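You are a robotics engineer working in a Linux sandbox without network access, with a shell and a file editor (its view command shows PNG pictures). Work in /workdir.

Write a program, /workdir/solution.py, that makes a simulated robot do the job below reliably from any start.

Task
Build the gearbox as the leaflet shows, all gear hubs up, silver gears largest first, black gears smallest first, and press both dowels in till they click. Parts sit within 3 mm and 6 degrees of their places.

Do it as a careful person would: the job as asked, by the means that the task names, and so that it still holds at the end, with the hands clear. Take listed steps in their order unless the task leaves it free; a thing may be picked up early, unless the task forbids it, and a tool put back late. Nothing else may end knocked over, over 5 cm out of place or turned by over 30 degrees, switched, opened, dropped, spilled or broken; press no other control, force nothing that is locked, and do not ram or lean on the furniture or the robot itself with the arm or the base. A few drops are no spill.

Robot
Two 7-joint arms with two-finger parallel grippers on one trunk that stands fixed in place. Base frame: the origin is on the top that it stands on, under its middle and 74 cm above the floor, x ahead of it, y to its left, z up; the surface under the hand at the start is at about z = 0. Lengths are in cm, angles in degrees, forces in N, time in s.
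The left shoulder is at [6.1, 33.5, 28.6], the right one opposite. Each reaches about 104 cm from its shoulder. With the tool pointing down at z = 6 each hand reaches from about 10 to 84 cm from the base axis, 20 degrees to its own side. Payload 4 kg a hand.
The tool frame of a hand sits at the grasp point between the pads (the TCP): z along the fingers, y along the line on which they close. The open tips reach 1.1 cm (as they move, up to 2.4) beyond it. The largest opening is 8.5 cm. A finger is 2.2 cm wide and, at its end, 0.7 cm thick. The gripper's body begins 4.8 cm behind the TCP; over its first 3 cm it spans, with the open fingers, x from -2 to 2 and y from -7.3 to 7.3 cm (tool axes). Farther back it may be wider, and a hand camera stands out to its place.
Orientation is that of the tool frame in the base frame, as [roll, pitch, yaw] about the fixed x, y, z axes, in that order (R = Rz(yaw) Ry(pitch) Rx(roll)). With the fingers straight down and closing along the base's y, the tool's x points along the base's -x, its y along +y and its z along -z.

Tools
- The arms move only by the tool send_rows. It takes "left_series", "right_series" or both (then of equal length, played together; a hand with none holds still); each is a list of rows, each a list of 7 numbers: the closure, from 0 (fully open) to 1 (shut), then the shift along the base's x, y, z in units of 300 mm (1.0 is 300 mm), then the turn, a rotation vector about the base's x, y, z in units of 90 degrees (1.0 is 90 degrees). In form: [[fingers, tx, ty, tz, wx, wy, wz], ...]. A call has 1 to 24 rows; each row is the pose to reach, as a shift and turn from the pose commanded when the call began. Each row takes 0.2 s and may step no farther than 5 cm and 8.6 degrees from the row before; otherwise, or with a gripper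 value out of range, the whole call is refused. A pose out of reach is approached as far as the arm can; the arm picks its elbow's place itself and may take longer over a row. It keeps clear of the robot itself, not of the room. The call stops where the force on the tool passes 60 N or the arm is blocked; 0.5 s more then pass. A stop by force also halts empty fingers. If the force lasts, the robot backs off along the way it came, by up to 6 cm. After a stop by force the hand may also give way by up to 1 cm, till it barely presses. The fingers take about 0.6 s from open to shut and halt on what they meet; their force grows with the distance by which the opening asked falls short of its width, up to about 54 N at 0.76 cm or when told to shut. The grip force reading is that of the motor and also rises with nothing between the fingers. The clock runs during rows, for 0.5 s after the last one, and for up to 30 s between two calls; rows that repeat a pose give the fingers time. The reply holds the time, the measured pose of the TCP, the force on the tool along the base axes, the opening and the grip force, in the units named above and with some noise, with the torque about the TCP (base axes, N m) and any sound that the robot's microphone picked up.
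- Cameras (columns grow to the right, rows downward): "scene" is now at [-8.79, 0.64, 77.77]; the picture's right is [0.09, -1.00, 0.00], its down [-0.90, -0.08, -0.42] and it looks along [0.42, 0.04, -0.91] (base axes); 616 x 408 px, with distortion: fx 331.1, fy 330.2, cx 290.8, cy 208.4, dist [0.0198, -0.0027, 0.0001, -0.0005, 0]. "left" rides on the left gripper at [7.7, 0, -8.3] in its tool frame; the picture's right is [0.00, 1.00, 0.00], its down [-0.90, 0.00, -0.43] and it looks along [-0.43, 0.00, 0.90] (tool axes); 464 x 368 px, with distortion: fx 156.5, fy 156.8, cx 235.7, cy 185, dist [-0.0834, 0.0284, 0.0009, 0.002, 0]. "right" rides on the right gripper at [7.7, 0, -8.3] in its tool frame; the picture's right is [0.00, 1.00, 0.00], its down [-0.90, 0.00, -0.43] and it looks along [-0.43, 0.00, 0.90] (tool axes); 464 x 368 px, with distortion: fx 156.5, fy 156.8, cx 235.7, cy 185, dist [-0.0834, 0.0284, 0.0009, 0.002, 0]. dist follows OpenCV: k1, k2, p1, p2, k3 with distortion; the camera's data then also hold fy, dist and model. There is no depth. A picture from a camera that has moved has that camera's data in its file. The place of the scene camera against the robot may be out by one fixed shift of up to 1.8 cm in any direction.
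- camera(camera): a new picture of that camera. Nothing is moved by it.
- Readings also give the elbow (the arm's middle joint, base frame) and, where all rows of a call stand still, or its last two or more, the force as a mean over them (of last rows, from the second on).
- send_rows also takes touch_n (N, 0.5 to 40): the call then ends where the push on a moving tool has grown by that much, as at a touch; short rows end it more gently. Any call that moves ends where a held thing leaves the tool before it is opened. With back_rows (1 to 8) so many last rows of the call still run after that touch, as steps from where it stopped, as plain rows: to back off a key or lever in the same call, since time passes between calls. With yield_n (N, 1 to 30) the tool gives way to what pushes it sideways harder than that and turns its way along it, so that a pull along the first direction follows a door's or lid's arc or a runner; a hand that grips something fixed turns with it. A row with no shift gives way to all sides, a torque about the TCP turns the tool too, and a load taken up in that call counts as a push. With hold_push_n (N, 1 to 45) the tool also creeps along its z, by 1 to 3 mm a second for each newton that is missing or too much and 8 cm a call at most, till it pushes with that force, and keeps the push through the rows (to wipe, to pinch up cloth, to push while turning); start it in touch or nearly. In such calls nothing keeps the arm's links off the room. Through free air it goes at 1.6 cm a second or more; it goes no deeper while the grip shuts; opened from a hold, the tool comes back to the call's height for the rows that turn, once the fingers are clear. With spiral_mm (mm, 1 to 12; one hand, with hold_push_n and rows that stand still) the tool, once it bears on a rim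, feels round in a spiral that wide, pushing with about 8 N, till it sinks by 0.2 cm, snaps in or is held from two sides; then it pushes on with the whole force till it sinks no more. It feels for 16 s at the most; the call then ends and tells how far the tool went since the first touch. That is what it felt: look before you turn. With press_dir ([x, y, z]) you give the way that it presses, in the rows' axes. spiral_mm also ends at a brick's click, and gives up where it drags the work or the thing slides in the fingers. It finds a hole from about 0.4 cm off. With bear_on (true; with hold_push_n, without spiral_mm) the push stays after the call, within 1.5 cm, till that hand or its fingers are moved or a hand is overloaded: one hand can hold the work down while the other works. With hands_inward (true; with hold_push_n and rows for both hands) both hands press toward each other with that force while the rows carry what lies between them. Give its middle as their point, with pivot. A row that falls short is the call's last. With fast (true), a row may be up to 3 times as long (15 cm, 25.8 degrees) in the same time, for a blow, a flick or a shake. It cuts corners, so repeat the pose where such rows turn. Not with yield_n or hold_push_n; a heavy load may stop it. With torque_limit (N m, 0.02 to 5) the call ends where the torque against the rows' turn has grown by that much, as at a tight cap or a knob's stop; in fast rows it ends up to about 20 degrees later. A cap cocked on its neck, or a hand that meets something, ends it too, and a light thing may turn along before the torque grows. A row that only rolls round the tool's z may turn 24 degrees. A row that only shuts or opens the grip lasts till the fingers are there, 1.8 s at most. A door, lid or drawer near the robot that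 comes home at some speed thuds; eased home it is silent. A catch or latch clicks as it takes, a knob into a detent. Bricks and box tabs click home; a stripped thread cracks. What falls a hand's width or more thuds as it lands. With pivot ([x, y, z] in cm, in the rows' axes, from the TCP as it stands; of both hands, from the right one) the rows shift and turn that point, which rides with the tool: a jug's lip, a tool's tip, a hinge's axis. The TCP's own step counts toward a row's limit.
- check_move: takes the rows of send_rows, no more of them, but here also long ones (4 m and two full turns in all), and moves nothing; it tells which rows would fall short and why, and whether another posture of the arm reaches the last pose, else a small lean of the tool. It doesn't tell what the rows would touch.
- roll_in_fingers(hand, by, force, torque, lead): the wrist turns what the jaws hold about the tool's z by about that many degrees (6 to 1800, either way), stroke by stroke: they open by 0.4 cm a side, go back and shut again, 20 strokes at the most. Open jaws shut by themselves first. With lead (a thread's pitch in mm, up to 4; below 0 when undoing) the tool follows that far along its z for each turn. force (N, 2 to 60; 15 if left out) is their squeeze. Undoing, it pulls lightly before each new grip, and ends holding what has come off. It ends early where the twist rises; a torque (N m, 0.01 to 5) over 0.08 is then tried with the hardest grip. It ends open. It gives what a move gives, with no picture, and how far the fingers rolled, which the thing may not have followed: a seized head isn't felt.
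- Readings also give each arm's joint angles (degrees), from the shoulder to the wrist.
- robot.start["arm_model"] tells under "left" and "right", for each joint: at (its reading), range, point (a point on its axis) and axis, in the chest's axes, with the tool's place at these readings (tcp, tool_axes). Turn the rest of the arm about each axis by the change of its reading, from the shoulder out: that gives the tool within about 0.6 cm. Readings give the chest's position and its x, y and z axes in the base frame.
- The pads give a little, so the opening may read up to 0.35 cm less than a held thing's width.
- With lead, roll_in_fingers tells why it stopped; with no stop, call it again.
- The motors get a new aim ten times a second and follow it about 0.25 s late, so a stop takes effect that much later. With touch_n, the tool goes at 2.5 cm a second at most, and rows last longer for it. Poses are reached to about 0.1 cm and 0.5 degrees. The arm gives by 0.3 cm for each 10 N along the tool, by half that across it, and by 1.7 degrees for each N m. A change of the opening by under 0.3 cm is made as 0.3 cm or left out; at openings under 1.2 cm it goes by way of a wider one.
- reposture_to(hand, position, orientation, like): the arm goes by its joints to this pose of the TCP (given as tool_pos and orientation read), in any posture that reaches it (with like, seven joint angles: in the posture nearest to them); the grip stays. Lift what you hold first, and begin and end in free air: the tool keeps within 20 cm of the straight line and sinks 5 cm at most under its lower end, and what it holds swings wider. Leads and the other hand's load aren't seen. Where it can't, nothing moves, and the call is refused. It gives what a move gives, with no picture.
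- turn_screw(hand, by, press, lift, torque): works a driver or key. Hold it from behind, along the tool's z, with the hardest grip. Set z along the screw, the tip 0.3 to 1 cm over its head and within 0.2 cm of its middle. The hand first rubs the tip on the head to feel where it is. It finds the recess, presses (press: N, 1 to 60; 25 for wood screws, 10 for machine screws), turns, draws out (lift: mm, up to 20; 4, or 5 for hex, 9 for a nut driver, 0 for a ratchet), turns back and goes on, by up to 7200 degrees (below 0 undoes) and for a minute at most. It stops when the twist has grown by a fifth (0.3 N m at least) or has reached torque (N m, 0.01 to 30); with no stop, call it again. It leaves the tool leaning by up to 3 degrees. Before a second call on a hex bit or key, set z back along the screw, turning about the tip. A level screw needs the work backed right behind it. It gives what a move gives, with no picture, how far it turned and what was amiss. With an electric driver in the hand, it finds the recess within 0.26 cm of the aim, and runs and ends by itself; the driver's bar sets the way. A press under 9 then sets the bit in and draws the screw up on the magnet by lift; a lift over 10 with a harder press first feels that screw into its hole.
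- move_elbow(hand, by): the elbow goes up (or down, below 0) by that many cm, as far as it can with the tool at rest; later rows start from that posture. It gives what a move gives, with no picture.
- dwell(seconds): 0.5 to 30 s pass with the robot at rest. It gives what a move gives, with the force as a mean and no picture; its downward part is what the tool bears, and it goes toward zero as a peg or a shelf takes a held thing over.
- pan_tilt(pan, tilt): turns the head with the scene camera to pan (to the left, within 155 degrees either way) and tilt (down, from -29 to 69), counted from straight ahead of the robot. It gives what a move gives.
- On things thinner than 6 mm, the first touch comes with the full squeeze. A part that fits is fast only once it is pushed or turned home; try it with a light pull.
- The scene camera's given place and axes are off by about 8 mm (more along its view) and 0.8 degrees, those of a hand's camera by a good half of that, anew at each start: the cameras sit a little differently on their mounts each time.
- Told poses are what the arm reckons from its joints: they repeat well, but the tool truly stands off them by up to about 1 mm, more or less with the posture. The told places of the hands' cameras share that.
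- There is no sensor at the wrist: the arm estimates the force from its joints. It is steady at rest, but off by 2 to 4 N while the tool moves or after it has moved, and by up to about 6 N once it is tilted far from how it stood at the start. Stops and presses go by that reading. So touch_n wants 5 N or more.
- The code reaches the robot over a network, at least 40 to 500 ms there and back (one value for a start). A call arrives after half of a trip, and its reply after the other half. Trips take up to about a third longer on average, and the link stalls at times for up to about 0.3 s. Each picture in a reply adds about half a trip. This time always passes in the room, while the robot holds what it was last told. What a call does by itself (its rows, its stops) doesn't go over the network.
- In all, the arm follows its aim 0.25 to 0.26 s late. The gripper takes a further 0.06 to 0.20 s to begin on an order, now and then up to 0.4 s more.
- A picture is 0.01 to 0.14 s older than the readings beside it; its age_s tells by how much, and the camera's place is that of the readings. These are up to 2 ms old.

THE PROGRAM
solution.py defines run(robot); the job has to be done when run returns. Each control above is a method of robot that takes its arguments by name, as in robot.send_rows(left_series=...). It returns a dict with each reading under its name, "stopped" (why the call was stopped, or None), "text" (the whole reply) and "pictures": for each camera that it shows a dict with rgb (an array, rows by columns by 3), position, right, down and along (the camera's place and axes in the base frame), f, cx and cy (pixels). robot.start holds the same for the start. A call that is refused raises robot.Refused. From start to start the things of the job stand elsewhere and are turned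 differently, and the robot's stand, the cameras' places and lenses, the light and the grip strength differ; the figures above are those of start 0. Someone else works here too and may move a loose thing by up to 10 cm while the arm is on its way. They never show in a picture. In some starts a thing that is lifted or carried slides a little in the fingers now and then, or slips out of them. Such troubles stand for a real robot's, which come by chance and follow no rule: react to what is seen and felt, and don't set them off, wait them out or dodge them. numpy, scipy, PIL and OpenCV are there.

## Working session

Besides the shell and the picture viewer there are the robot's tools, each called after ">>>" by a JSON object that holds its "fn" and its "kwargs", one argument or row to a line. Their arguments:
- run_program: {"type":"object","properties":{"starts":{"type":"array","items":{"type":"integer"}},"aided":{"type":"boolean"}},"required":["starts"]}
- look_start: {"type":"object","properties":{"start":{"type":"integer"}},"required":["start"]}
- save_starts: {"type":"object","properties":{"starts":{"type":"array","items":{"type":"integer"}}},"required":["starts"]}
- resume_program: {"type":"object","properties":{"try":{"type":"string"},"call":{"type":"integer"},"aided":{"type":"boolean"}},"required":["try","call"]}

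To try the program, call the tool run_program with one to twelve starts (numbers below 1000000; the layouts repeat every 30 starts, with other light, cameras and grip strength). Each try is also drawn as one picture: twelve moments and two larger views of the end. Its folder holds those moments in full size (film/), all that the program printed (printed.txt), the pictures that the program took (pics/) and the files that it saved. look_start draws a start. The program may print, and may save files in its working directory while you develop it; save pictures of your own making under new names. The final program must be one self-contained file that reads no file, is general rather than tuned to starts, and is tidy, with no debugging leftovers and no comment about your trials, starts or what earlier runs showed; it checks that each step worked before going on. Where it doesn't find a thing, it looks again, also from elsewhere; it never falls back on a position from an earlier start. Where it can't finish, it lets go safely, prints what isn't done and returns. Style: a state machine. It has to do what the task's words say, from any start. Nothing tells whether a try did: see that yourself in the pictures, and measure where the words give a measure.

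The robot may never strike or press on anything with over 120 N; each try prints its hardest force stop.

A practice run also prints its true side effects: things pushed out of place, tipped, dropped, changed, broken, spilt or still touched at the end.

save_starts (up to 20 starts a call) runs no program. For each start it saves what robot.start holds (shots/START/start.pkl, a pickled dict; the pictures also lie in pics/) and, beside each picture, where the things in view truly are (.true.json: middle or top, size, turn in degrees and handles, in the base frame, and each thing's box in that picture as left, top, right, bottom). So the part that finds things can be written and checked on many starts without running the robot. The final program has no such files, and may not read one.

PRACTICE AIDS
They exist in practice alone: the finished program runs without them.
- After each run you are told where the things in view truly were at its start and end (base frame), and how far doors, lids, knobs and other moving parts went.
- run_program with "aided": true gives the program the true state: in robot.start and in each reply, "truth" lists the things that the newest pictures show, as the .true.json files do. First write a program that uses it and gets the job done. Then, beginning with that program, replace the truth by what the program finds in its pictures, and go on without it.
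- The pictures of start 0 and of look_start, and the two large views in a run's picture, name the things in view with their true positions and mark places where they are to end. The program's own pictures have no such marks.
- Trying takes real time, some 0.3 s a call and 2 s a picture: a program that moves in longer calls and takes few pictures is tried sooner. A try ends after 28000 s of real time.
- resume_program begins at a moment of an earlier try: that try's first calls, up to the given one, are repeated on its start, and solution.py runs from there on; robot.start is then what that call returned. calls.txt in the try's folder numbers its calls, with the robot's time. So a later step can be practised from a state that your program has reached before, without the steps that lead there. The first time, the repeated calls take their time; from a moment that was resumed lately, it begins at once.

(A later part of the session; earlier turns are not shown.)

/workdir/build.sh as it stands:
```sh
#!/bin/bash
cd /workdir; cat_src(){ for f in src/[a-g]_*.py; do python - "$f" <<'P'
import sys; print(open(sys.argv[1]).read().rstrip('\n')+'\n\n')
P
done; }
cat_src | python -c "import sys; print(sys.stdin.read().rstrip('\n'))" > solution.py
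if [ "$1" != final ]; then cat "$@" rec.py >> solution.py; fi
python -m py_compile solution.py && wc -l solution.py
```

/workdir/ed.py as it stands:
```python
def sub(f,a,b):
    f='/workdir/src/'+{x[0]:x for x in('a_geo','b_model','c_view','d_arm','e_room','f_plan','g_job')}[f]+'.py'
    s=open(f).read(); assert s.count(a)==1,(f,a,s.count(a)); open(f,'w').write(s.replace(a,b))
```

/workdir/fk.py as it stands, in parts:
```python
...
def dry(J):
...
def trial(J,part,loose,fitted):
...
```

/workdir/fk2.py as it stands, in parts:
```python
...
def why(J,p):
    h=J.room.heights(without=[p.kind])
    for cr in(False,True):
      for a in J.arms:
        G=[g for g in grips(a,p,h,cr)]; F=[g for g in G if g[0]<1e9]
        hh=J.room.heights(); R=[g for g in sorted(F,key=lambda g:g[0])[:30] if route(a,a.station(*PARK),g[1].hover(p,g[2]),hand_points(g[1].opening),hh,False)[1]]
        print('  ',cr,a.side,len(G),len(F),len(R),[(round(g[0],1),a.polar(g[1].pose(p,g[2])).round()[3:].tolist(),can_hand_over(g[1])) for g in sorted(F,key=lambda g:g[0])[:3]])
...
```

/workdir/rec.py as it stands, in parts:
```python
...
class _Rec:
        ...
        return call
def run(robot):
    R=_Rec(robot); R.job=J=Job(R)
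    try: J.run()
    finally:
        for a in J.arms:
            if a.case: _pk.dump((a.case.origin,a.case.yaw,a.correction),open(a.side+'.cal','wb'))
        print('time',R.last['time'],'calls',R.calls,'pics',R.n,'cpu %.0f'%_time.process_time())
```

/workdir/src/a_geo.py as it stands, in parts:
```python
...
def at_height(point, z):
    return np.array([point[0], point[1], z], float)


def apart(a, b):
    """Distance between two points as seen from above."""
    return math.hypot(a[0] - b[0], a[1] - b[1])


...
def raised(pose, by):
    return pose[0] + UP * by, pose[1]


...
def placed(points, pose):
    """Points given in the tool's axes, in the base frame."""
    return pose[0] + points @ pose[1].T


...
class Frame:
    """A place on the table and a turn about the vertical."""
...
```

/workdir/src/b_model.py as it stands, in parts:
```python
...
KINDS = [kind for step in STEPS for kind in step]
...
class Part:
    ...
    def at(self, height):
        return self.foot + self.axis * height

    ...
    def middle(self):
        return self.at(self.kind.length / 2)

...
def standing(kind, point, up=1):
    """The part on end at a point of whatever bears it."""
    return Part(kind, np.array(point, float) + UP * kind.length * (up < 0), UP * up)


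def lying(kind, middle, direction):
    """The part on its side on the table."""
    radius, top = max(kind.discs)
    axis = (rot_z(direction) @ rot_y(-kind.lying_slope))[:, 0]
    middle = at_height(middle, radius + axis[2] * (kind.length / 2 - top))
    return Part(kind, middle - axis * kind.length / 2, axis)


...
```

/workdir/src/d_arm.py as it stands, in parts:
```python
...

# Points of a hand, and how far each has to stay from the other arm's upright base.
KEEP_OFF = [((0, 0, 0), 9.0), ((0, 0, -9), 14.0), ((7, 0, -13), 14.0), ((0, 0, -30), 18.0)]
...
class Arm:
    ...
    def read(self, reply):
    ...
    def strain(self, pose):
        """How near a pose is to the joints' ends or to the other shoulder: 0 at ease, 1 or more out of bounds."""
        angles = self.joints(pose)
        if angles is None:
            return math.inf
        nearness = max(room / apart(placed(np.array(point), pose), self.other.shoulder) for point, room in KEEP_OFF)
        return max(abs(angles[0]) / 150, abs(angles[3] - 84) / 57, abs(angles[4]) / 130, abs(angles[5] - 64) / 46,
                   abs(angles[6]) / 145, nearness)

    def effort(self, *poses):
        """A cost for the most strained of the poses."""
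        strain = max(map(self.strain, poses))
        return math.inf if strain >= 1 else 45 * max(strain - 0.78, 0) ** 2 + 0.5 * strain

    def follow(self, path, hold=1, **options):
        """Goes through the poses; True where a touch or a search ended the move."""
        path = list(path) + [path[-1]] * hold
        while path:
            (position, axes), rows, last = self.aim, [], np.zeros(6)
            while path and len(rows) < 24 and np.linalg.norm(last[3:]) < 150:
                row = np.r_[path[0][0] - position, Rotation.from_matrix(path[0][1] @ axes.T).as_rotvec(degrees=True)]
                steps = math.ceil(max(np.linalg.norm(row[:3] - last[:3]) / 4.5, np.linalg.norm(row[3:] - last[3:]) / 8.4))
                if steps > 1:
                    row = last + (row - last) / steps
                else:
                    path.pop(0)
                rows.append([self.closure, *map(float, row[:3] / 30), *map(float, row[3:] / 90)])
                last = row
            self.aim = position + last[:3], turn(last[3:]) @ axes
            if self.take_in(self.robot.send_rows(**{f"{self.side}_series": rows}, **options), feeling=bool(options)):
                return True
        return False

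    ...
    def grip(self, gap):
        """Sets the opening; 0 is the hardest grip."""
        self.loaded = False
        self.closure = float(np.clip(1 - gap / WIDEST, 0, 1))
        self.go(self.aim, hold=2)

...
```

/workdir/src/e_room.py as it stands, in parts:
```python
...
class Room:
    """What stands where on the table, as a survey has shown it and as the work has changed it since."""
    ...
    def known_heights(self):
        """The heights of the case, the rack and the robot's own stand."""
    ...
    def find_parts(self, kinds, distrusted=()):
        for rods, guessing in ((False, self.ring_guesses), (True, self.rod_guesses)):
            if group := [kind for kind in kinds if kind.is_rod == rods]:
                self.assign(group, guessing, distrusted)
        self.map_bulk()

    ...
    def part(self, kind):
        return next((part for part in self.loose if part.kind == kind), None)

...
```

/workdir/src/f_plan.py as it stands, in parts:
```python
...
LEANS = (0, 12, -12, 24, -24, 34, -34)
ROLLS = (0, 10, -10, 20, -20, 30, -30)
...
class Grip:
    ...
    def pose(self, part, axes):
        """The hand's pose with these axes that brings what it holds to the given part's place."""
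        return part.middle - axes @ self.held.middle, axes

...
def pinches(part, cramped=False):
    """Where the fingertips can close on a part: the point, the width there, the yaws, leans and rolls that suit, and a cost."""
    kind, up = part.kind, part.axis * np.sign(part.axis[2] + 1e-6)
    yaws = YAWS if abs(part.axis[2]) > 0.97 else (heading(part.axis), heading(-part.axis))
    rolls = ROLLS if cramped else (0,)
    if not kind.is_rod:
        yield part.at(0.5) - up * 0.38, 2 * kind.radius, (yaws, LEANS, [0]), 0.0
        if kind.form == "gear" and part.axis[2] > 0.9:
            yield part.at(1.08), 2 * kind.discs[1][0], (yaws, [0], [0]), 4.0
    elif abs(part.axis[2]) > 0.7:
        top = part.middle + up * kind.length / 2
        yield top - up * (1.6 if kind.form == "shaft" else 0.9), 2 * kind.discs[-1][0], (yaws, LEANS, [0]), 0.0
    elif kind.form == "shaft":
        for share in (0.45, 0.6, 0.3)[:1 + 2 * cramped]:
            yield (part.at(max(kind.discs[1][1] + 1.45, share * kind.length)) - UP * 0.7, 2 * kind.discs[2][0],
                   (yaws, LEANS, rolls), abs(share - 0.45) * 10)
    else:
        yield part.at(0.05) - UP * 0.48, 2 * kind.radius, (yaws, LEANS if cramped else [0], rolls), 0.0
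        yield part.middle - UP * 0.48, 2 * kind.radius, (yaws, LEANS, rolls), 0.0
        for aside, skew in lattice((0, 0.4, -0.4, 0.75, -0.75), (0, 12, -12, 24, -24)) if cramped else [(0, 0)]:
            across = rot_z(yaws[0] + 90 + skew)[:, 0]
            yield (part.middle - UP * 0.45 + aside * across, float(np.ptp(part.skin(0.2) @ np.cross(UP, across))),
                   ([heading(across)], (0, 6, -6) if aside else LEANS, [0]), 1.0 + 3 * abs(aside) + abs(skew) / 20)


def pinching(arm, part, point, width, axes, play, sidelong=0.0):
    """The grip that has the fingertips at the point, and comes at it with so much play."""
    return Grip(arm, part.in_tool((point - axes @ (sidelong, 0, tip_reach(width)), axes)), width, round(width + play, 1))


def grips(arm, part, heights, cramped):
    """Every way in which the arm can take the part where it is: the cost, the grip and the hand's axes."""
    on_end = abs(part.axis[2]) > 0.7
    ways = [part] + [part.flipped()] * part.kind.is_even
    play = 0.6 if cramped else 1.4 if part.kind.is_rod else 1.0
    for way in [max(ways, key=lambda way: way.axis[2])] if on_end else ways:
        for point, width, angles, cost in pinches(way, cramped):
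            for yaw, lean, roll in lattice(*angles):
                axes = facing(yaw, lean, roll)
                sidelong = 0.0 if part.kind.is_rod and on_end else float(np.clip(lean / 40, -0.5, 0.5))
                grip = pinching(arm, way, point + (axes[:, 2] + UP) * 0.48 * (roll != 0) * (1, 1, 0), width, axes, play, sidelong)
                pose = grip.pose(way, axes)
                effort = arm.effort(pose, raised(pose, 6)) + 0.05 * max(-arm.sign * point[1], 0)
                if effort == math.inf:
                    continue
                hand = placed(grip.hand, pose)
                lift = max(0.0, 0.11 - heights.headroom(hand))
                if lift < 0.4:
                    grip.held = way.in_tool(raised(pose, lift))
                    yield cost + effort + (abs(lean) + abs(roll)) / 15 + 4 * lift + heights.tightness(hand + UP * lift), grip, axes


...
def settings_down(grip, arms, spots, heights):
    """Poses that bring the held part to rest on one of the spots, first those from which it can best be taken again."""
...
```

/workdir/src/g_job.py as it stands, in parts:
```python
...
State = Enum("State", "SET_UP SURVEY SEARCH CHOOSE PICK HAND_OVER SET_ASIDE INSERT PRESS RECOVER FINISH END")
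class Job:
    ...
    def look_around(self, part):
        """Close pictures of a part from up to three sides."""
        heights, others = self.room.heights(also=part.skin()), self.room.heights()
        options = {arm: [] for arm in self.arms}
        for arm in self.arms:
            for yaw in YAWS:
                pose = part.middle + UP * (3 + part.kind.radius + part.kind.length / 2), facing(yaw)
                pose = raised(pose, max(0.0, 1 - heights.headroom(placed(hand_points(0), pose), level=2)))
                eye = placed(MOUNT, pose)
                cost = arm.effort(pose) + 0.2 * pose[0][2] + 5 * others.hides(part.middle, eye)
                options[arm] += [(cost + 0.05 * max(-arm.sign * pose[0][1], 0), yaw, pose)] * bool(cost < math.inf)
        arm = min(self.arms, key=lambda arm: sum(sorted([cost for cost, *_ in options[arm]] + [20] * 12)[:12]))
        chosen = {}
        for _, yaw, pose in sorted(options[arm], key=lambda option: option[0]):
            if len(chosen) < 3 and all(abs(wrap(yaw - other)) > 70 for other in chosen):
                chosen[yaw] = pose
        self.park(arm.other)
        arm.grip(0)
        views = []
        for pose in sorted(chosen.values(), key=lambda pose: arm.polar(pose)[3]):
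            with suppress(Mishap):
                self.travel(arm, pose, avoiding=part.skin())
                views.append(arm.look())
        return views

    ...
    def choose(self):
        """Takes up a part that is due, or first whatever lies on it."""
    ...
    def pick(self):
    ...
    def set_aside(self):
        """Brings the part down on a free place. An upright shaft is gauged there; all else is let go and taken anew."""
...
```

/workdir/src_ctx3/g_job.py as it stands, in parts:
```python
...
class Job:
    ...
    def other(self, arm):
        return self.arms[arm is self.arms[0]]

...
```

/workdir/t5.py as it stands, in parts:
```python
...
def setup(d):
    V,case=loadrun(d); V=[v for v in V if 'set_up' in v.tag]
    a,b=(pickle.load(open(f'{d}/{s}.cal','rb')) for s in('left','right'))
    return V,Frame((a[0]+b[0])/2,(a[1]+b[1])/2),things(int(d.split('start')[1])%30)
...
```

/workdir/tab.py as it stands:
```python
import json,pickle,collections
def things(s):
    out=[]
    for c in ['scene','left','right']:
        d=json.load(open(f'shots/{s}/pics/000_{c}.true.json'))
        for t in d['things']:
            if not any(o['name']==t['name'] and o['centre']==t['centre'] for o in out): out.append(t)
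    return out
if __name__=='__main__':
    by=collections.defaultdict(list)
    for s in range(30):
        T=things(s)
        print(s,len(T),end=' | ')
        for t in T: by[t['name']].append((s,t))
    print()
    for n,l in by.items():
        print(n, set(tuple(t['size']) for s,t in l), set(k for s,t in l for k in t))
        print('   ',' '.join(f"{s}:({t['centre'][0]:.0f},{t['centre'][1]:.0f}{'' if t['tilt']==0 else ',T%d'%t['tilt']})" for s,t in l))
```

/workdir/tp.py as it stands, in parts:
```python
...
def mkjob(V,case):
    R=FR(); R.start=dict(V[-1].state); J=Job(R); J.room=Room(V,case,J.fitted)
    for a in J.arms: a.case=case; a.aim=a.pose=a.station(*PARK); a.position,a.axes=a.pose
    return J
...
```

```bash
cd /workdir; cat > fk4.py <<'E'
exec(open('fk2.py').read().split('for d,cases')[0])
V,case,T=setup('runs/021_start68'); J=mkjob(V,case); J.room.find_parts(KINDS); dry(J); n=16; k=KINDS[n]; p=lying(k,(20.88,-32.9,0),210)
J.fitted[:]=KINDS[:n]; J.room.loose=[p]; J.worst=0; J.kind=k; J.due=lambda:[k]
for i in range(3):
    J.choose(); print(J.grip.arm.side,J.grip.endwise,J.grip.lean,J.grip.held.at(2.4)); st=J.pick(); print(st)
    if st is not State.SET_ASIDE: break
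    J.set_aside(); q=J.room.part(k); print(q.middle,q.axis); why(J,q)
E
sed -i 's/n=16/n=15/' fk4.py; python fk4.py | sed 's/np.float64//g' | grep -v "^   True"
```

```text
left False 102.0 [-0.94 -0.    2.4 ]
State.SET_ASIDE
[ 26.  -32.    0.6] [-0.87 -0.5   0.  ]
   False left 20 20 14 [((2.3), [102.0, 0.0, 0.0], np.True_), ((2.7), [103.0, 0.0, 0.0], np.False_), ((2.7), [103.0, 0.0, 0.0], False)]
   False right 6 6 6 [((3.0), [25.0, 24.0, 0.0], False), ((3.0), [25.0, 24.0, 0.0], False), ((3.9), [25.0, 34.0, 0.0], False)]
right False 114.00000000000001 [-0.7  -0.    2.73]
State.SET_ASIDE
[ 26.  -32.    0.6] [-1.  0.  0.]
   False left 12 12 2 [((2.3), [72.0, 0.0, 0.0], np.True_), ((2.7), [73.0, 0.0, 0.0], np.False_), ((2.7), [73.0, 0.0, 0.0], False)]
   False right 7 7 7 [((2.9), [-4.0, 24.0, 0.0], False), ((2.9), [-4.0, 24.0, 0.0], False), ((3.8), [-4.0, 12.0, 0.0], np.False_)]
right False 114.00000000000001 [-0.7  -0.    2.73]
State.SET_ASIDE
[ 26.  -32.    0.6] [-1.  0.  0.]
   False left 12 12 2 [((2.3), [72.0, 0.0, 0.0], np.True_), ((2.7), [73.0, 0.0, 0.0], np.False_), ((2.7), [73.0, 0.0, 0.0], False)]
   False right 7 7 7 [((2.9), [-4.0, 24.0, 0.0], False), ((2.9), [-4.0, 24.0, 0.0], False), ((3.8), [-4.0, 12.0, 0.0], np.False_)]
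```

```bash
cd /workdir; python - <<'E'
from ed import sub
sub('f',"def settings_down(grip, arms, spots, heights):","def settings_down(grip, spots, heights):")
sub('f',"return min(arm.effort(pose) for arm in arms) + heights","return grip.arm.effort(pose) + heights")
sub('g',"settings_down(grip, self.arms, self.room","settings_down(grip, self.room")
E
cat > fk5.py <<'E'
exec(open('fk2.py').read().split('for d,cases')[0])
V,case,T=setup('runs/027_start113'); J=mkjob(V,case); J.room.find_parts(KINDS); dry(J); n=15; k=KINDS[n]
for c,h in(((14.2,-26.6,0),-38),((16.1,-24.14,0),-27),((12.6,-20.5,0),0),((12.6,-20.5,0),90)):
    p=lying(k,c,h); print(trial(J,p,[],KINDS[:n]))
E
python fk5.py; (timeout 400 python fk.py 5 25 dowel runs/021_start6[0-5] > a.txt 2>&1 & timeout 400 python fk.py 2 25 shaft,dowel runs/021_start68  runs/027* > b.txt 2>&1; wait); cat a.txt b.txt | grep -v "^   strain" | cut -c1-150
```

```text
(True, ['CH', 'PIr', 'SE', 'CH', 'PIr', 'HA', 'SE', 'CH', 'PIl'])
   strain ['park', 'travel', 'settle'] [ 72.  63.   0.  21.  -0.  96. -12.] 0 48
(True, ['CH', 'PIl', 'SE', 'CH', 'PIr', 'SE', 'CH', 'PIr', 'HA', 'SE', 'CH', 'PIl'])
(True, ['CH', 'PIl', 'SE', 'CH', 'PIr', 'SE', 'CH', 'PIr', 'HA', 'SE', 'CH', 'PIl'])
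(True, ['CH', 'PIr', 'SE', 'CH', 'PIr', 'HA', 'SE', 'CH', 'PIl'])
runs/021_start60 25 of 25
runs/021_start61 25 of 25
  t62 hollow dowel [10.62 49.93  0.6 ] [ 0.96 -0.28  0.  ] BAD CH no finger room at it choose  [ 46.  34.  32. -11.   0.   0.] [-46.  34.  32.  11.   
runs/021_start62 24 of 25
runs/021_start63 25 of 25
runs/021_start64 25 of 25
runs/021_start68 25 of 25
  113 hollow dowel [ 21.82 -34.08   0.6 ] [0.43 0.9  0.  ] GOOD CH PIl SE CH PIr SE CH PIr HA SE CH PIl strain 0.86 3s
runs/027_start113 25 of 25
runs/027_start115 25 of 25
  118 black mainshaft [10.71 39.19  1.11] [ 0.79 -0.61 -0.09] BAD CH no finger room at it choose  [ 46.  34.  32. -11.   0.   0.] [-46.  34.  32.  11.
runs/027_start118 24 of 25
runs/027_start119 25 of 25
```

```bash
cd /workdir; python - <<'E'
from ed import sub
sub('f',"return grip.arm.effort(pose) + heights","return grip.arm.effort(pose) + grip.arm.trespass(pose[0]) + heights")
sub('f',"arm.effort(pose, raised(pose, 6)) + 0.05 * max(-arm.sign * point[1], 0)","arm.effort(pose, raised(pose, 6)) + arm.trespass(point)")
sub('g',"(cost + 0.05 * max(-arm.sign * pose[0][1], 0), yaw, pose)","(cost + arm.trespass(pose[0]), yaw, pose)")
sub('d','''    def follow(self, path''','''    def trespass(self, point):
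        """A cost for working on the other arm's side of the table."""
        return 0.05 * max(-self.sign * point[1], 0)

    def follow(self, path''')
import re
s=open('src/e_room.py').read(); s=re.sub(r"        print\('(verify|confirm)'.*\n","",s); open('src/e_room.py','w').write(s)
s=open('rec.py').read()
s=s.replace("def run(robot):","""def _note(*a):
    with open('moves.txt','a') as o: print(_R[0].calls,'NOTE',*a,file=o)
_R=[None]; _v,_c,_f=Room.verify,Room.confirm,Room.find_parts
def _verify(s,g,views):
    r=_v(s,g,views); p=s.loose[-1] if r else None; _note('verify',g.kind.name,g.middle,g.axis,'->',p and (p.middle,p.axis)); return r
def _confirm(s,p,view):
    r=_c(s,p,view); _note('confirm',p.kind.name,p.middle,'->',r and (r.middle-p.middle,r.axis)); return r
def _find(s,*a):
    _f(s,*a); _note('found',[(p.kind.name,p.middle.round(1).tolist()) for p in s.loose] if len(s.loose)<5 else len(s.loose))
Room.verify,Room.confirm,Room.find_parts=_verify,_confirm,_find
def run(robot):""").replace("R=_Rec(robot);","_R[0]=R=_Rec(robot);")
open('rec.py','w').write(s)
E
./build.sh; cp -r src src_ctx6a
```

```text
1833 solution.py
```

>>> {"fn": "run_program", "kwargs": {
  "starts": [143,148,126,130],
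  "aided": true
}}

```text
start 143: the program ran to its end; ended at 1624 s after 670 calls; force stops 0; side effects: none; picture: runs/030_start143/film.png
truly, at the start (base frame, cm): black mainshaft middle [31.0, -14.1, 6.7], turned -57.0 degrees; silver layshaft middle [33.8, -18.3, 6.0], turned -57.0 degrees; short kick spindle middle [21.9, -27.1, 3.8], turned -88.0 degrees; largest silver gear middle [12.3, 9.2, 0.8], turned -123.0 degrees; large silver gear middle [38.5, 39.7, 0.8], turned -120.0 degrees; medium silver gear middle [41.7, 7.0, 0.8], turned -16.0 degrees; small silver gear middle [18.2, 54.8, 0.8], turned -20.0 degrees; small black gear middle [49.2, 43.2, 0.8], turned 165.0 degrees; medium black gear middle [21.0, 29.1, 0.8], turned 3.0 degrees; large black gear middle [27.3, 39.6, 0.8], turned -88.0 degrees; kick pinion middle [19.8, -17.2, 0.8], turned 55.0 degrees; kick ratchet middle [43.8, -4.5, 0.5], turned -179.0 degrees; sealed bearing middle [35.1, -36.9, 0.5], turned -147.0 degrees; sealed bearing middle [21.2, -34.4, 0.5], turned -43.0 degrees; hollow dowel middle [29.8, -6.2, 1.4], turned -95.0 degrees; hollow dowel middle [14.2, -26.6, 0.6], turned 53.0 degrees
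truly, at the end (base frame, cm): black mainshaft middle [28.5, 6.4, 8.3], turned -12.0 degrees; silver layshaft middle [28.5, 2.2, 7.6], turned -42.0 degrees; short kick spindle middle [26.9, -2.2, 6.1], turned -123.0 degrees; largest silver gear middle [28.5, 2.2, 5.3], turned -33.0 degrees; large silver gear middle [28.5, 2.2, 6.9], turned 135.0 degrees; medium silver gear middle [28.5, 2.2, 8.5], turned -91.0 degrees; small silver gear middle [28.5, 2.2, 10.1], turned -170.0 degrees; small black gear middle [28.5, 6.4, 6.9], turned 91.0 degrees; medium black gear middle [28.5, 6.4, 8.5], turned 93.0 degrees; large black gear middle [28.5, 6.4, 10.1], turned -175.0 degrees; kick pinion middle [26.9, -2.3, 5.3], turned -15.0 degrees; kick ratchet middle [26.9, -2.2, 6.6], turned 148.0 degrees; sealed bearing middle [28.5, 2.2, 11.4], turned -72.0 degrees; sealed bearing middle [28.5, 6.4, 11.4], turned -163.0 degrees; hollow dowel middle [23.4, 10.2, 6.5], turned -110.0 degrees; hollow dowel middle [31.2, -3.1, 6.4], turned -102.0 degrees
INSERT large silver gear: it slipped out of the fingers
INSERT large black gear: it slipped out of the fingers
CHOOSE hollow dowel: no finger room at it
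The gearbox is built.
time 1623.4 calls 670 pics 139 cpu 195

start 148: the program ran to its end; ended at 2338 s after 998 calls; force stops 0; side effects: none; picture: runs/030_start148/film.png
truly, at the start (base frame, cm): black mainshaft middle [44.4, -32.3, 6.7], turned -107.0 degrees; silver layshaft middle [42.9, -37.1, 6.0], turned -107.0 degrees; short kick spindle middle [18.5, -36.7, 3.8], turned 157.0 degrees; largest silver gear middle [58.9, 19.4, 0.8], turned -70.0 degrees; large silver gear middle [15.3, -3.6, 0.8], turned 19.0 degrees; medium silver gear middle [35.8, 12.2, 0.8], turned -10.0 degrees; small silver gear middle [44.2, 22.2, 0.8], turned 145.0 degrees; small black gear middle [45.6, 7.8, 0.8], turned -70.0 degrees; medium black gear middle [28.6, 15.1, 0.8], turned -132.0 degrees; large black gear middle [17.5, 28.6, 0.8], turned -171.0 degrees; kick pinion middle [25.1, -27.7, 0.8], turned -31.0 degrees; kick ratchet middle [27.9, -42.7, 0.5], turned 96.0 degrees; sealed bearing middle [16.8, -19.1, 0.5], turned 100.0 degrees; sealed bearing middle [46.8, -4.8, 0.5], turned -56.0 degrees; hollow dowel middle [33.0, -22.2, 1.4], turned -72.0 degrees; hollow dowel middle [51.2, -17.6, 0.6], turned 73.0 degrees
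truly, at the end (base frame, cm): black mainshaft middle [33.5, -8.6, 8.3], turned -33.0 degrees; silver layshaft middle [33.5, -12.8, 7.6], turned -32.0 degrees; short kick spindle middle [31.9, -17.2, 6.1], turned 120.0 degrees; largest silver gear middle [33.5, -12.8, 5.3], turned 34.0 degrees; large silver gear middle [33.5, -12.8, 6.9], turned 81.0 degrees; medium silver gear middle [33.5, -12.8, 8.5], turned 35.0 degrees; small silver gear middle [33.5, -12.8, 10.1], turned -171.0 degrees; small black gear middle [33.5, -8.6, 6.9], turned -43.0 degrees; medium black gear middle [33.5, -8.6, 8.5], turned -27.0 degrees; large black gear middle [33.5, -8.6, 10.1], turned -81.0 degrees; kick pinion middle [31.9, -17.3, 5.3], turned -139.0 degrees; kick ratchet middle [31.9, -17.2, 6.6], turned -174.0 degrees; sealed bearing middle [33.5, -12.8, 11.4], turned -31.0 degrees; sealed bearing middle [33.5, -8.6, 11.4], turned 48.0 degrees; hollow dowel middle [32.6, -22.3, 1.4], turned -136.0 degrees; hollow dowel middle [28.4, -4.9, 6.4], turned -68.0 degrees
INSERT short kick spindle: it slipped out of the fingers
INSERT large silver gear: it slipped out of the fingers
SET_ASIDE hollow dowel: it slipped out of the fingers
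PICK hollow dowel: the fingers closed to 0.00 cm, not to 2.68
PICK hollow dowel: it is not where it was seen
PICK hollow dowel: the fingers closed to 0.00 cm, not to 2.49
PICK hollow dowel: it is not where it was seen
CHOOSE hollow dowel: no finger room at it
CHOOSE hollow dowel: no finger room at it
PICK hollow dowel: the fingers closed to 0.00 cm, not to 2.47
Not fitted: hollow dowel (far boss)
time 2337.9 calls 998 pics 274 cpu 463

start 126: the program ran to its end; ended at 933 s after 445 calls; force stops 0; side effects: none; picture: runs/030_start126/film.png
truly, at the start (base frame, cm): black mainshaft middle [44.1, -24.0, 6.7], turned -85.0 degrees; silver layshaft middle [44.5, -28.9, 6.0], turned -85.0 degrees; short kick spindle middle [18.8, -0.1, 3.8], turned 77.0 degrees; largest silver gear middle [34.4, 35.0, 0.8], turned 116.0 degrees; large silver gear middle [45.7, 9.4, 0.8], turned -21.0 degrees; medium silver gear middle [29.2, 26.7, 0.8], turned 96.0 degrees; small silver gear middle [43.9, 32.7, 0.8], turned 127.0 degrees; small black gear middle [19.8, 14.9, 0.8], turned -45.0 degrees; medium black gear middle [17.6, 27.3, 0.8], turned 128.0 degrees; large black gear middle [15.3, 39.0, 0.8], turned 21.0 degrees; kick pinion middle [18.6, 7.5, 0.8], turned 56.0 degrees; kick ratchet middle [24.7, 5.4, 0.5], turned -79.0 degrees; sealed bearing middle [44.8, -14.3, 0.5], turned -164.0 degrees; sealed bearing middle [53.4, -22.6, 0.5], turned -140.0 degrees; hollow dowel middle [28.9, -11.9, 1.7], turned 0.0 degrees; hollow dowel middle [33.2, -38.9, 0.6], turned -6.0 degrees
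truly, at the end (base frame, cm): black mainshaft middle [33.5, 1.4, 8.3], turned -12.0 degrees; silver layshaft middle [33.5, -2.8, 7.6], turned -86.0 degrees; short kick spindle middle [31.9, -7.2, 6.1], turned 66.0 degrees; largest silver gear middle [33.5, -2.8, 5.3], turned 30.0 degrees; large silver gear middle [33.5, -2.8, 6.9], turned -141.0 degrees; medium silver gear middle [33.5, -2.8, 8.5], turned -144.0 degrees; small silver gear middle [33.5, -2.8, 10.1], turned 52.0 degrees; medium black gear middle [33.5, 1.4, 8.5], turned -127.0 degrees; large black gear middle [33.5, 1.4, 10.1], turned 51.0 degrees; kick pinion middle [31.9, -7.3, 5.3], turned -85.0 degrees; kick ratchet middle [31.9, -7.2, 6.6], turned -34.0 degrees; sealed bearing middle [33.5, -2.8, 11.4], turned -89.0 degrees; sealed bearing middle [33.5, 1.4, 11.4], turned 9.0 degrees; hollow dowel middle [36.3, -8.1, 6.5], turned -33.0 degrees; hollow dowel middle [28.4, 5.1, 6.5], turned 32.0 degrees; folded orange t-shirt middle [30.0, 80.8, 2.9], turned -89.0 degrees
The gearbox is built.
time 932.6 calls 445 pics 70 cpu 63

start 130: the program ran to its end; ended at 1065 s after 478 calls; force stops 0; side effects: none; picture: runs/030_start130/film.png
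truly, at the start (base frame, cm): black mainshaft middle [43.5, -8.7, 6.7], turned -94.0 degrees; silver layshaft middle [43.2, -13.7, 6.0], turned -94.0 degrees; short kick spindle middle [28.5, -23.8, 3.8], turned -103.0 degrees; largest silver gear middle [14.1, 7.1, 0.8], turned -103.0 degrees; large silver gear middle [51.7, 31.3, 0.8], turned -125.0 degrees; medium silver gear middle [13.4, 21.6, 0.8], turned 89.0 degrees; small silver gear middle [42.6, 12.1, 0.8], turned 89.0 degrees; small black gear middle [14.5, -9.5, 0.8], turned 169.0 degrees; medium black gear middle [37.0, 27.5, 0.8], turned 175.0 degrees; large black gear middle [35.4, 38.9, 0.8], turned 75.0 degrees; kick pinion middle [47.3, -34.8, 0.8], turned 106.0 degrees; kick ratchet middle [1.1, -25.6, 0.5], turned -25.0 degrees; sealed bearing middle [42.6, 6.3, 0.5], turned -8.0 degrees; sealed bearing middle [13.3, -24.7, 0.5], turned 102.0 degrees; hollow dowel middle [31.1, -37.6, 0.6], turned -125.0 degrees; hollow dowel middle [42.2, -4.9, 0.6], turned -59.0 degrees
truly, at the end (base frame, cm): black mainshaft middle [28.5, 1.4, 8.3], turned -34.0 degrees; silver layshaft middle [28.5, -2.8, 7.6], turned -90.0 degrees; short kick spindle middle [26.9, -7.3, 6.1], turned -86.0 degrees; largest silver gear middle [28.5, -2.8, 5.3], turned -86.0 degrees; large silver gear middle [28.5, -2.8, 6.9], turned 160.0 degrees; medium silver gear middle [13.4, 21.6, 0.8], turned 89.0 degrees; small silver gear middle [42.6, 12.1, 0.8], turned 89.0 degrees; small black gear middle [28.5, 1.4, 6.9], turned -100.0 degrees; medium black gear middle [37.0, 27.5, 0.8], turned 175.0 degrees; large black gear middle [35.4, 38.9, 0.8], turned 75.0 degrees; kick pinion middle [26.9, -7.3, 5.3], turned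 -150.0 degrees; kick ratchet middle [1.1, -25.6, 0.5], turned -25.0 degrees; sealed bearing middle [42.6, 6.3, 0.5], turned -8.0 degrees; sealed bearing middle [13.3, -24.7, 0.5], turned 102.0 degrees; hollow dowel middle [31.1, -37.6, 0.6], turned -125.0 degrees; hollow dowel middle [42.2, -4.9, 0.6], turned -59.0 degrees
CHOOSE kick ratchet: no finger room at it
CHOOSE kick ratchet: no finger room at it
CHOOSE kick ratchet: no finger room at it
CHOOSE kick ratchet: no finger room at it
CHOOSE kick ratchet: no finger room at it
CHOOSE kick ratchet: no finger room at it
CHOOSE kick ratchet: no finger room at it
FINISH kick ratchet: the right arm stopped short: out of reach
Not fitted: kick ratchet (kick), medium black gear (main), medium silver gear (lay), large black gear (main), small silver gear (lay), sealed bearing (main), sealed bearing (lay), hollow dowel (near boss), hollow dowel (far boss)
time 1065.0 calls 478 pics 152 cpu 75
```

```bash
cd /workdir; python - <<'E'
from tab import things
import math
for n in range(30):
    T=things(n); o=[]
    for t in T:
        c=t['centre']; 
        if any(w in t['name'] for w in('gear','shaft','spindle','pinion','ratchet','bearing','dowel')) and 'leaflet' not in t['name'] and 'case' not in t['name']:
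            r=math.hypot(c[0]-6.1,abs(c[1])-33.4)
            if r<12.5 or c[0]<9: o.append('%s %s r%.1f'%(t['name'],c,r))
    if o: print(n,o)
E
tail -4 runs/030_start130/moves.txt | cut -c1-330; grep -n "hollow dowel" runs/030_start148/moves.txt | grep -v "survey\|search\|travel\|park" | tail -62 | sed -E 's/^[0-9]+://; s/\[hollow dowel\]//; s/ j \[[^]]*\]//; s/, /,/g; s/  +/ /g' | cut -c1-200
```

```text
0 ['medium black gear [7.5, 15.9, 0.8] r17.6', 'kick pinion [14.5, -35.1, 0.8] r8.6']
1 ['kick ratchet [16.4, -33.0, 0.5] r10.3']
2 ['short kick spindle [16.7, -33.7, 3.8] r10.6', 'small silver gear [8.4, 16.1, 0.8] r17.5']
5 ['small black gear [14.9, 41.8, 0.8] r12.2']
6 ['large black gear [15.3, 39.0, 0.8] r10.8']
7 ['largest silver gear [18.1, 31.5, 0.8] r12.1']
8 ['large silver gear [7.9, 14.0, 0.8] r19.5']
10 ['kick ratchet [1.1, -25.6, 0.5] r9.3', 'sealed bearing [13.3, -24.7, 0.5] r11.3']
12 ['hollow dowel [15.1, -28.5, 0.6] r10.2']
13 ['short kick spindle [18.1, -33.8, 3.8] r12.0', 'large silver gear [0.3, 10.2, 0.8] r23.9', 'small silver gear [8.5, 8.6, 0.8] r24.9', 'medium black gear [14.6, 31.4, 0.8] r8.7']
14 ['sealed bearing [8.5, -4.4, 0.5] r29.1']
15 ['kick pinion [16.3, -36.3, 0.8] r10.6']
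20 ['medium black gear [7.9, 24.2, 0.8] r9.4', 'sealed bearing [17.2, -29.9, 0.5] r11.6']
22 ['medium silver gear [17.5, 35.5, 0.8] r11.6']
23 ['hollow dowel [14.2, -26.6, 0.6] r10.6']
25 ['largest silver gear [16.2, 36.4, 0.8] r10.5']
28 ['large black gear [17.5, 28.6, 0.8] r12.4']
29 ['large silver gear [8.3, 15.3, 0.8] r18.2']
476 1059.2 search.look_around.travel [kick ratchet] r send  [3.43, -23.71, 26.73] [180, 0, 11] F [1.7, 1.7, -0.3] gap 0.0  j [129, -31, 10, 134, 5, 77, -110] ["right hand out of reach, approached as far as the arm can: row 3 (row 3: the arm would meet the robot's body; short by 0.1 cm and 6.0 degrees)"]
476 NOTE verify kick ratchet [  0.96 -25.6    0.5 ] [0. 0. 1.] -> (array([  0.96, -25.6 ,   0.5 ]), array([0., 0., 1.]))
477 1062.8 recover [kick ratchet] l send  [30.0, 57.96, 32.0] [-180, 0, 35] F [-0.9, 1.6, -0.4] gap 5.88  j [-16, 6, 34, 99, -3, 76, 15] 
478 1065.0 finish.park.travel [kick ratchet] r send  [6.8, -25.08, 30.89] [-180, 0, 5] F [-0.1, 1.5, -0.4] gap 0.0  j [125, -37, 12, 127, 7, 89, -110] ["right hand out of reach, approached as far as the arm can: row 7 (row 7: the arm would meet the robot's body; short by 0.8 cm and 2.0 degrees)"]
591 1381.8 set_aside r send [41.14,16.0,5.3] [-180,0,0] F [0.5,1.9,0.5] gap 2.64 
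594 1393.9 pick l send [29.98,57.97,31.97] [180,0,35] F [2.1,0.4,-0.4] gap 2.6 
598 NOTE confirm hollow dowel [39.98 15.94 0.6 ] -> (array([0.14,0.09,0. ]),array([-1. ,-0.03, 0. ]))
599 1403.0 pick l send [41.26,16.05,4.74] [180,0,2] F [0.9,1.4,0.5] gap 2.6 
600 1404.9 pick l send {'touch_n': 8} [41.26,16.08,2.57] [180,0,2] F [0.9,1.3,-0.2] gap 2.6 
601 1406.6 pick.take_hold l send [41.25,16.08,2.56] [180,0,2] F [1.0,1.4,-0.3] gap 1.16 
602 1409.0 hand_over r send [30.03,-58.02,32.01] [180,0,-35] F [0.6,0.3,0.0] gap 3.25 
608 1424.6 hand_over l send [22.39,1.43,13.85] [-137,90,88] F [-0.6,3.9,-5.6] gap 1.16 foot 13.79 
609 1425.8 hand_over r send [20.9,-0.02,20.26] [180,0,135] F [0.6,0.0,1.2] gap 3.25 
610 1427.9 hand_over r send {'touch_n': 8} [20.96,-0.01,17.77] [180,0,135] F [-0.5,0.6,2.1] gap 3.25 
611 1429.5 hand_over.take_hold r send [20.97,0.01,17.78] [180,0,135] F [0.8,1.2,1.9] gap 1.2 
612 1431.0 hand_over l send [22.38,1.41,13.85] [-140,90,86] F [-0.4,4.3,-5.4] gap 3.44 
613 1432.2 hand_over l send [26.99,5.97,13.8] [-144,90,81] F [-0.3,3.4,-3.4] gap 3.4 
618 1449.5 set_aside r send {'touch_n': 8} [18.03,9.92,3.97] [-180,0,-15] F [-0.1,1.3,2.3] gap 1.2 foot 0.00 ['stopped in row 1 (right hand)']
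619 1451.2 set_aside r send [18.03,9.94,3.97] [-180,0,-15] F [-0.1,1.6,1.7] gap 3.16 
620 1452.2 set_aside r send [18.0,9.95,6.53] [-180,0,-15] F [0.4,0.6,-0.4] gap 3.16 
621 1453.9 pick r send [17.99,9.96,6.53] [-180,0,-15] F [0.4,0.6,-0.4] gap 2.64 
623 NOTE confirm hollow dowel [18.02 9.92 1.2 ] -> (array([ 0.05,-0.02, 0. ]),array([0.,0.,1.]))
624 1457.5 pick r send [18.09,9.86,5.99] [-180,0,-15] F [0.6,0.1,1.2] gap 2.64 
625 1459.3 pick r send {'touch_n': 8} [18.06,9.84,4.0] [-180,0,-15] F [1.1,0.6,1.3] gap 2.64 
626 1460.7 pick.take_hold r send [18.06,9.85,4.02] [-180,0,-15] F [1.2,0.6,1.6] gap 1.2 
630 1468.5 insert r send {'touch_n': 8} [28.33,-4.89,9.78] [180,0,-30] F [-0.2,1.4,-1.1] gap 1.2 foot 5.81 ['stopped in row 1 (right hand)']
631 1469.9 insert r send {'touch_n': 22} [28.36,-4.86,9.62] [180,0,-30] F [-0.5,0.2,1.5] gap 1.2 foot 5.65 ['stopped in row 2 (right hand)']
632 1471.4 press r send [28.37,-4.86,9.62] [180,0,-30] F [0.1,0.2,1.9] gap 2.64 
633 1472.4 press r send [28.38,-4.92,12.71] [180,0,-30] F [0.6,0.1,0.6] gap 2.64 
634 1474.0 press r send [28.38,-4.92,12.7] [180,0,-30] F [0.6,0.1,0.5] gap 0.0 
636 1478.1 press r send {'touch_n': 8} [28.37,-4.93,10.39] [180,0,-30] F [0.3,-0.1,2.4] gap 0.0 ['stopped in row 1 (right hand)']
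637 1479.4 press r send [28.36,-4.92,10.38] [180,0,-30] F [-0.7,-1.2,8.9] gap 0.0 
638 1480.6 press r send [28.36,-4.92,10.38] [180,0,-30] F [-2.1,-2.9,19.0] gap 0.0 
639 1481.9 press r send [28.38,-4.9,10.37] [180,0,-30] F [-3.1,-4.3,26.5] gap 0.0 
640 1483.1 press r send [28.35,-4.9,10.02] [-180,0,-30] F [-0.9,-2.5,22.2] gap 0.0 ['heard: snap']
641 1484.2 press r send [28.29,-4.96,12.51] [180,0,-30] F [0.2,0.4,0.9] gap 0.0 
644 1492.9 pick l send [29.96,57.98,32.02] [-180,0,35] F [2.6,0.3,-2.0] gap 3.4 
648 NOTE confirm hollow dowel [ 32.95 -22.26 1.39] -> (array([-0.04, 0.04, 0. ]),array([1. ,0.03,0. ]))
649 1506.3 pick l send [33.22,-22.98,5.57] [-180,6,-64] F [1.2,0.3,-3.0] gap 3.4 
650 1508.1 pick l send {'touch_n': 8} [33.25,-23.03,3.74] [-180,6,-64] F [1.2,-0.8,-1.4] gap 3.4 
651 1509.9 pick.take_hold l send [33.46,-23.24,4.34] [-180,5,-64] F [1.9,-1.0,3.1] gap 0.0 
652 1512.0 pick.take_hold l send [33.44,-23.23,4.36] [-180,5,-64] F [0.7,-0.4,-3.5] gap 3.28 
705 NOTE verify hollow dowel [ 28.09 -14.31 6.13] [-0.09 0.95 -0.3 ] -> (array([ 28.21,-14.29, 6.13]),array([-0.18, 0.94,-0.3 ]))
706 1639.4 pick r send [28.03,-14.3,10.94] [180,0,105] F [0.4,0.4,1.5] gap 4.0 
708 NOTE confirm hollow dowel [ 28.21 -14.29 6.13] -> None
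761 NOTE verify hollow dowel [ 28.07 -14.18 5.78] [-0.11 0.99 -0.08] -> (array([ 28.09,-14.07, 5.78]),array([-0.09, 0.99,-0.08]))
764 1778.8 pick l send [29.99,57.94,32.01] [-180,0,35] F [1.9,0.6,-2.5] gap 3.88 
767 NOTE confirm hollow dowel [ 28.09 -14.07 5.78] -> (array([0.2 ,0.05,0. ]),array([ 0.06, 0.99,-0.08]))
768 1790.4 pick l send [28.28,-13.99,9.98] [-180,0,-4] F [4.4,0.0,-0.5] gap 3.88 
769 1792.3 pick l send {'touch_n': 8} [28.27,-14.04,7.76] [-180,0,-4] F [2.8,-2.1,-1.0] gap 3.88 
770 1794.0 pick.take_hold l send [28.27,-14.04,7.76] [-180,0,-4] F [2.8,-2.0,-1.0] gap 0.0 
771 1795.6 pick.take_hold l send [28.27,-14.04,7.75] [-180,0,-4] F [2.9,-2.1,-1.0] gap 3.88 
822 NOTE verify hollow dowel [ 28.07 -14.32 6.18] [-0.08 0.95 -0.29] -> (array([ 28.27,-14.41, 6.18]),array([-0.17, 0.94,-0.29]))
826 1929.1 pick l send [29.97,57.94,32.01] [-180,0,35] F [2.6,0.7,-2.3] gap 4.0 
829 NOTE confirm hollow dowel [ 28.27 -14.41 6.18] -> None
880 NOTE verify hollow dowel [ 29.81 -15.26 5.5 ] [ 1. 0.03 -0.08] -> (array([ 29.78,-15.21, 4.87]),array([0.99,0.1 ,0.09]))
881 2064.5 recover l send [30.02,57.94,32.01] [180,0,35] F [2.6,1.4,-2.8] gap 4.0 
934 NOTE verify hollow dowel [ 29.78 -15.12 5.26] [ 1. -0.02 -0.07] -> (array([ 29.76,-15.21, 4.77]),array([0.99,0.1 ,0.09]))
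935 2191.2 recover l send [29.96,57.92,32.03] [-180,0,35] F [0.8,-0.1,-1.1] gap 4.0 
988 NOTE verify hollow dowel [ 28.08 -14.03 6.05] [-0.08 1. -0.06] -> (array([ 28.22,-14.35, 6.05]),array([-0.12, 0.99,-0.06]))
989 2317.7 pick r send [28.06,-14.03,10.87] [180,1,105] F [-1.4,0.9,1.5] gap 3.88 
992 NOTE confirm hollow dowel [ 28.22 -14.35 6.05] -> (array([ 0.1 ,-0.39, 0. ]),array([-0.06, 1. ,-0.06]))
993 2325.5 pick r send [28.21,-14.74,10.23] [-180,0,4] F [-0.3,1.8,1.9] gap 3.88 
994 2327.4 pick r send {'touch_n': 8} [28.25,-14.73,8.04] [-180,0,4] F [-0.7,0.8,0.4] gap 3.88 
995 2329.4 pick.take_hold r send [28.25,-14.73,8.04] [-180,0,4] F [-0.7,0.8,0.4] gap 0.0 
996 2331.1 pick.take_hold r send [28.26,-14.73,8.04] [-180,0,4] F [-0.7,0.9,0.3] gap 3.88 
```

```bash
cd /workdir; python - <<'E'
from ed import sub
sub('d',"# Points of a hand, and how far each has to stay from the other arm's upright base.","# Points of a hand, and how far each has to stay from the upright bases of the arms.")
sub('d','''        nearness = max(room / apart(placed(np.array(point), pose), self.other.shoulder) for point, room in KEEP_OFF)
''','''        nearness = max(room / apart(placed(np.array(point), pose), arm.shoulder)
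                       for point, room in KEEP_OFF for arm in (self, self.other))
''')
sub('d',"to the joints' ends or to the other shoulder","to the joints' ends or to a shoulder")
sub('f','''    rolls = ROLLS if cramped else (0,)
''','''    leans, rolls = (LEANS + (40, -40, 46, -46), ROLLS) if cramped else (LEANS, (0,))
''')
s=open('src/f_plan.py').read()
a=s.index("    if not kind.is_rod:\n        yield part.at(0.5)"); b=s.index("def pinching")
s=s[:a]+s[a:b].replace("(yaws, LEANS if cramped else [0], rolls)","(yaws, leans if cramped else [0], rolls)").replace("LEANS","leans")+s[b:]
s=s.replace("float(np.clip(lean / 40, -0.5, 0.5))","float(np.interp(abs(lean), (0, 20, 34, 46), (0, 0.5, 0.5, 0.8)) * np.sign(lean))")
open('src/f_plan.py','w').write(s)
E
python - <<'E'
from tab import things
print([ (t['name'],t['centre'],t.get('yaw'),t.get('size')) for t in things(13) if not any(w in t['name'] for w in('gear','pinion','ratchet','bearing'))])
E
cat > fk6.py <<'E'
from fk import *
V,case0,T=setup('runs/021_start60'); base=mkjob(V,case0)
for n in map(int,sys.argv[1:]):
    T=[t for t in things(n) if any(k.name==t['name'] for k in KINDS)]; J=mkjob(V,case0); r=J.room; r.rack=None
    r.case=Frame(np.array([33.5,-2.8,0]),0); r.built=r.fixed=r.known_heights()
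    for a in J.arms: a.case=r.case
    dry(J); P=[]; left=list(KINDS)
    for t in T:
        k=next(k for k in left if k.name==t['name']); left.remove(k); c=np.array(t['centre'])
        if min(apart(c,a.shoulder) for a in J.arms)<19 or c[0]<14: P.append(standing(k,at_height(c,0)) if k.form!='dowel' else lying(k,c,0))
    for p in P:
        i=KINDS.index(p.kind)
        for q in [p] if p.kind.form!='dowel' else [lying(p.kind,p.middle,h) for h in range(0,180,30)]:
            good,seq=trial(J,q,[o for o in P if KINDS.index(o.kind)>i],KINDS[:i])
            if not good or len(seq)>2+7*(p.kind.form=='dowel'): print(n,p.kind.name,q.middle,q.axis[:2],good,' '.join(seq[:12])[:60],flush=True)
E
(python fk6.py $(seq 0 14) > a.txt 2>&1 & python fk6.py $(seq 15 29) > b.txt 2>&1; wait); cat a.txt b.txt | grep -v "^   strain"
```

```text
[('black mainshaft', [38.5, -25.0, 6.7], -90.0, [2.6, 2.6, 11.9]), ('silver layshaft', [38.5, -30.0, 6.0], -90.0, [2.1, 2.1, 10.5]), ('short kick spindle', [18.1, -33.8, 3.8], 88.0, [2.1, 2.1, 7.5]), ('hollow dowel', [43.3, -26.9, 0.6], -28.0, [1.2, 1.2, 2.4]), ('hollow dowel', [37.8, -21.8, 0.6], -107.0, [1.2, 1.2, 2.4])]
```

```bash
cd /workdir; cat a.txt b.txt | head -5; sed "s/if not good or len(seq)>2+7\*(p.kind.form=='dowel'): print(/print(J.grip.arm.side,J.grip.arm.polar(J.grip.pose(q,J.axes)).round(),J.grip.arm.joints(J.grip.pose(q,J.axes)).round(),/" fk6.py > fk7.py; python fk7.py 10 13 14 20 | cut -c1-190
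```

```text
right [  82.   55.    3. -142.   12.    0.] [  78.   47.    0.   94.  -16.   31. -125.] 10 medium silver gear [13.4 21.6  0.8] [0. 0.] True CH PIr
right [122.  10.   3.  -2.  34.   0.] [121.  42.   0. 139.  -1.  33.   0.] 10 kick ratchet [  1.1 -25.6   0.5] [0. 0.] True CH PIr
right [50. 12.  3. -5. 34.  0.] [ 47.  42.   0. 136.  -2.  36.  -0.] 10 sealed bearing [ 13.3 -24.7   0.5] [0. 0.] True CH PIr
right [-2. 13.  8.  2. 34.  0.] [ -1.  33.   0. 133.   1.  49.   0.] 13 short kick spindle [ 18.1  -33.8    3.75] [0. 0.] True CH PIr
right [  76.   68.    2. -106.   12.    0.] [ 71.  66.   0.  50. -13.  63. -95.] 13 largest silver gear [22.4 32.9  0.8] [0. 0.] True CH PIr
right [98. 44.  2. 22.  0.  0.] [ 98.  41.   0. 108.   0.  31.  22.] 13 large silver gear [ 0.3 10.2  0.8] [0. 0.] True CH PIr
right [ 87.  42.   2. -87.   0.   0.] [ 87.  40.   0. 111.  -0.  29. -87.] 13 small silver gear [8.5 8.6 0.8] [0. 0.] True CH PIr
left [-13.  10.   3.  -2.  34.   0.] [ 14.  42.   0. 140.   1.  31.  -0.] 13 medium black gear [14.6 31.4  0.8] [0. 0.] True CH PIl
right [34. 14.  3. -4. 34.  0.] [ 32.  43.   0. 133.  -2.  39.  -0.] 13 kick pinion [ 16.7 -26.2   0.8] [0. 0.] True CH PIr
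left [-80.  37.   2. -40.   0.   0.] [ 80.  37.   0. 121.   0.  23.  40.] 13 sealed bearing [12.8 -3.1  0.5] [0. 0.] True CH PIl
left [42. 14.  3.  3. 34.  0.] [-43.  43.   0. 132.  -1.  39.  -0.] 14 large silver gear [16.3 42.4  0.8] [0. 0.] True CH PIl
right [ 75.  66.   2. -90.  12.   0.] [ 69.  65.   0.  52. -13.  66. -78.] 14 large black gear [23.4 30.1  0.8] [0. 0.] True CH PIr
left [-86.  38.   3.  56.  12.   0.] [ 79.  40.   0. 112. -15.  37. -36.] 14 sealed bearing [ 8.5 -4.4  0.5] [0. 0.] True CH PIl
right [34. 17.  8. -4. 24.  0.] [ 32.  27.   0. 133.  -1.  43.  -1.] 20 short kick spindle [ 19.5  -24.4    3.75] [0. 0.] True CH PIr
left [-79.  10.   3.   4.  34.   0.] [ 76.  42.   0. 139.  -1.  32.   0.] 20 medium black gear [ 7.9 24.2  0.8] [0. 0.] True CH PIl
right [17. 13.  3. -2. 34.  0.] [ 16.  42.   0. 135.  -1.  37.  -0.] 20 sealed bearing [ 17.2 -29.9   0.5] [0. 0.] True CH PIr
```

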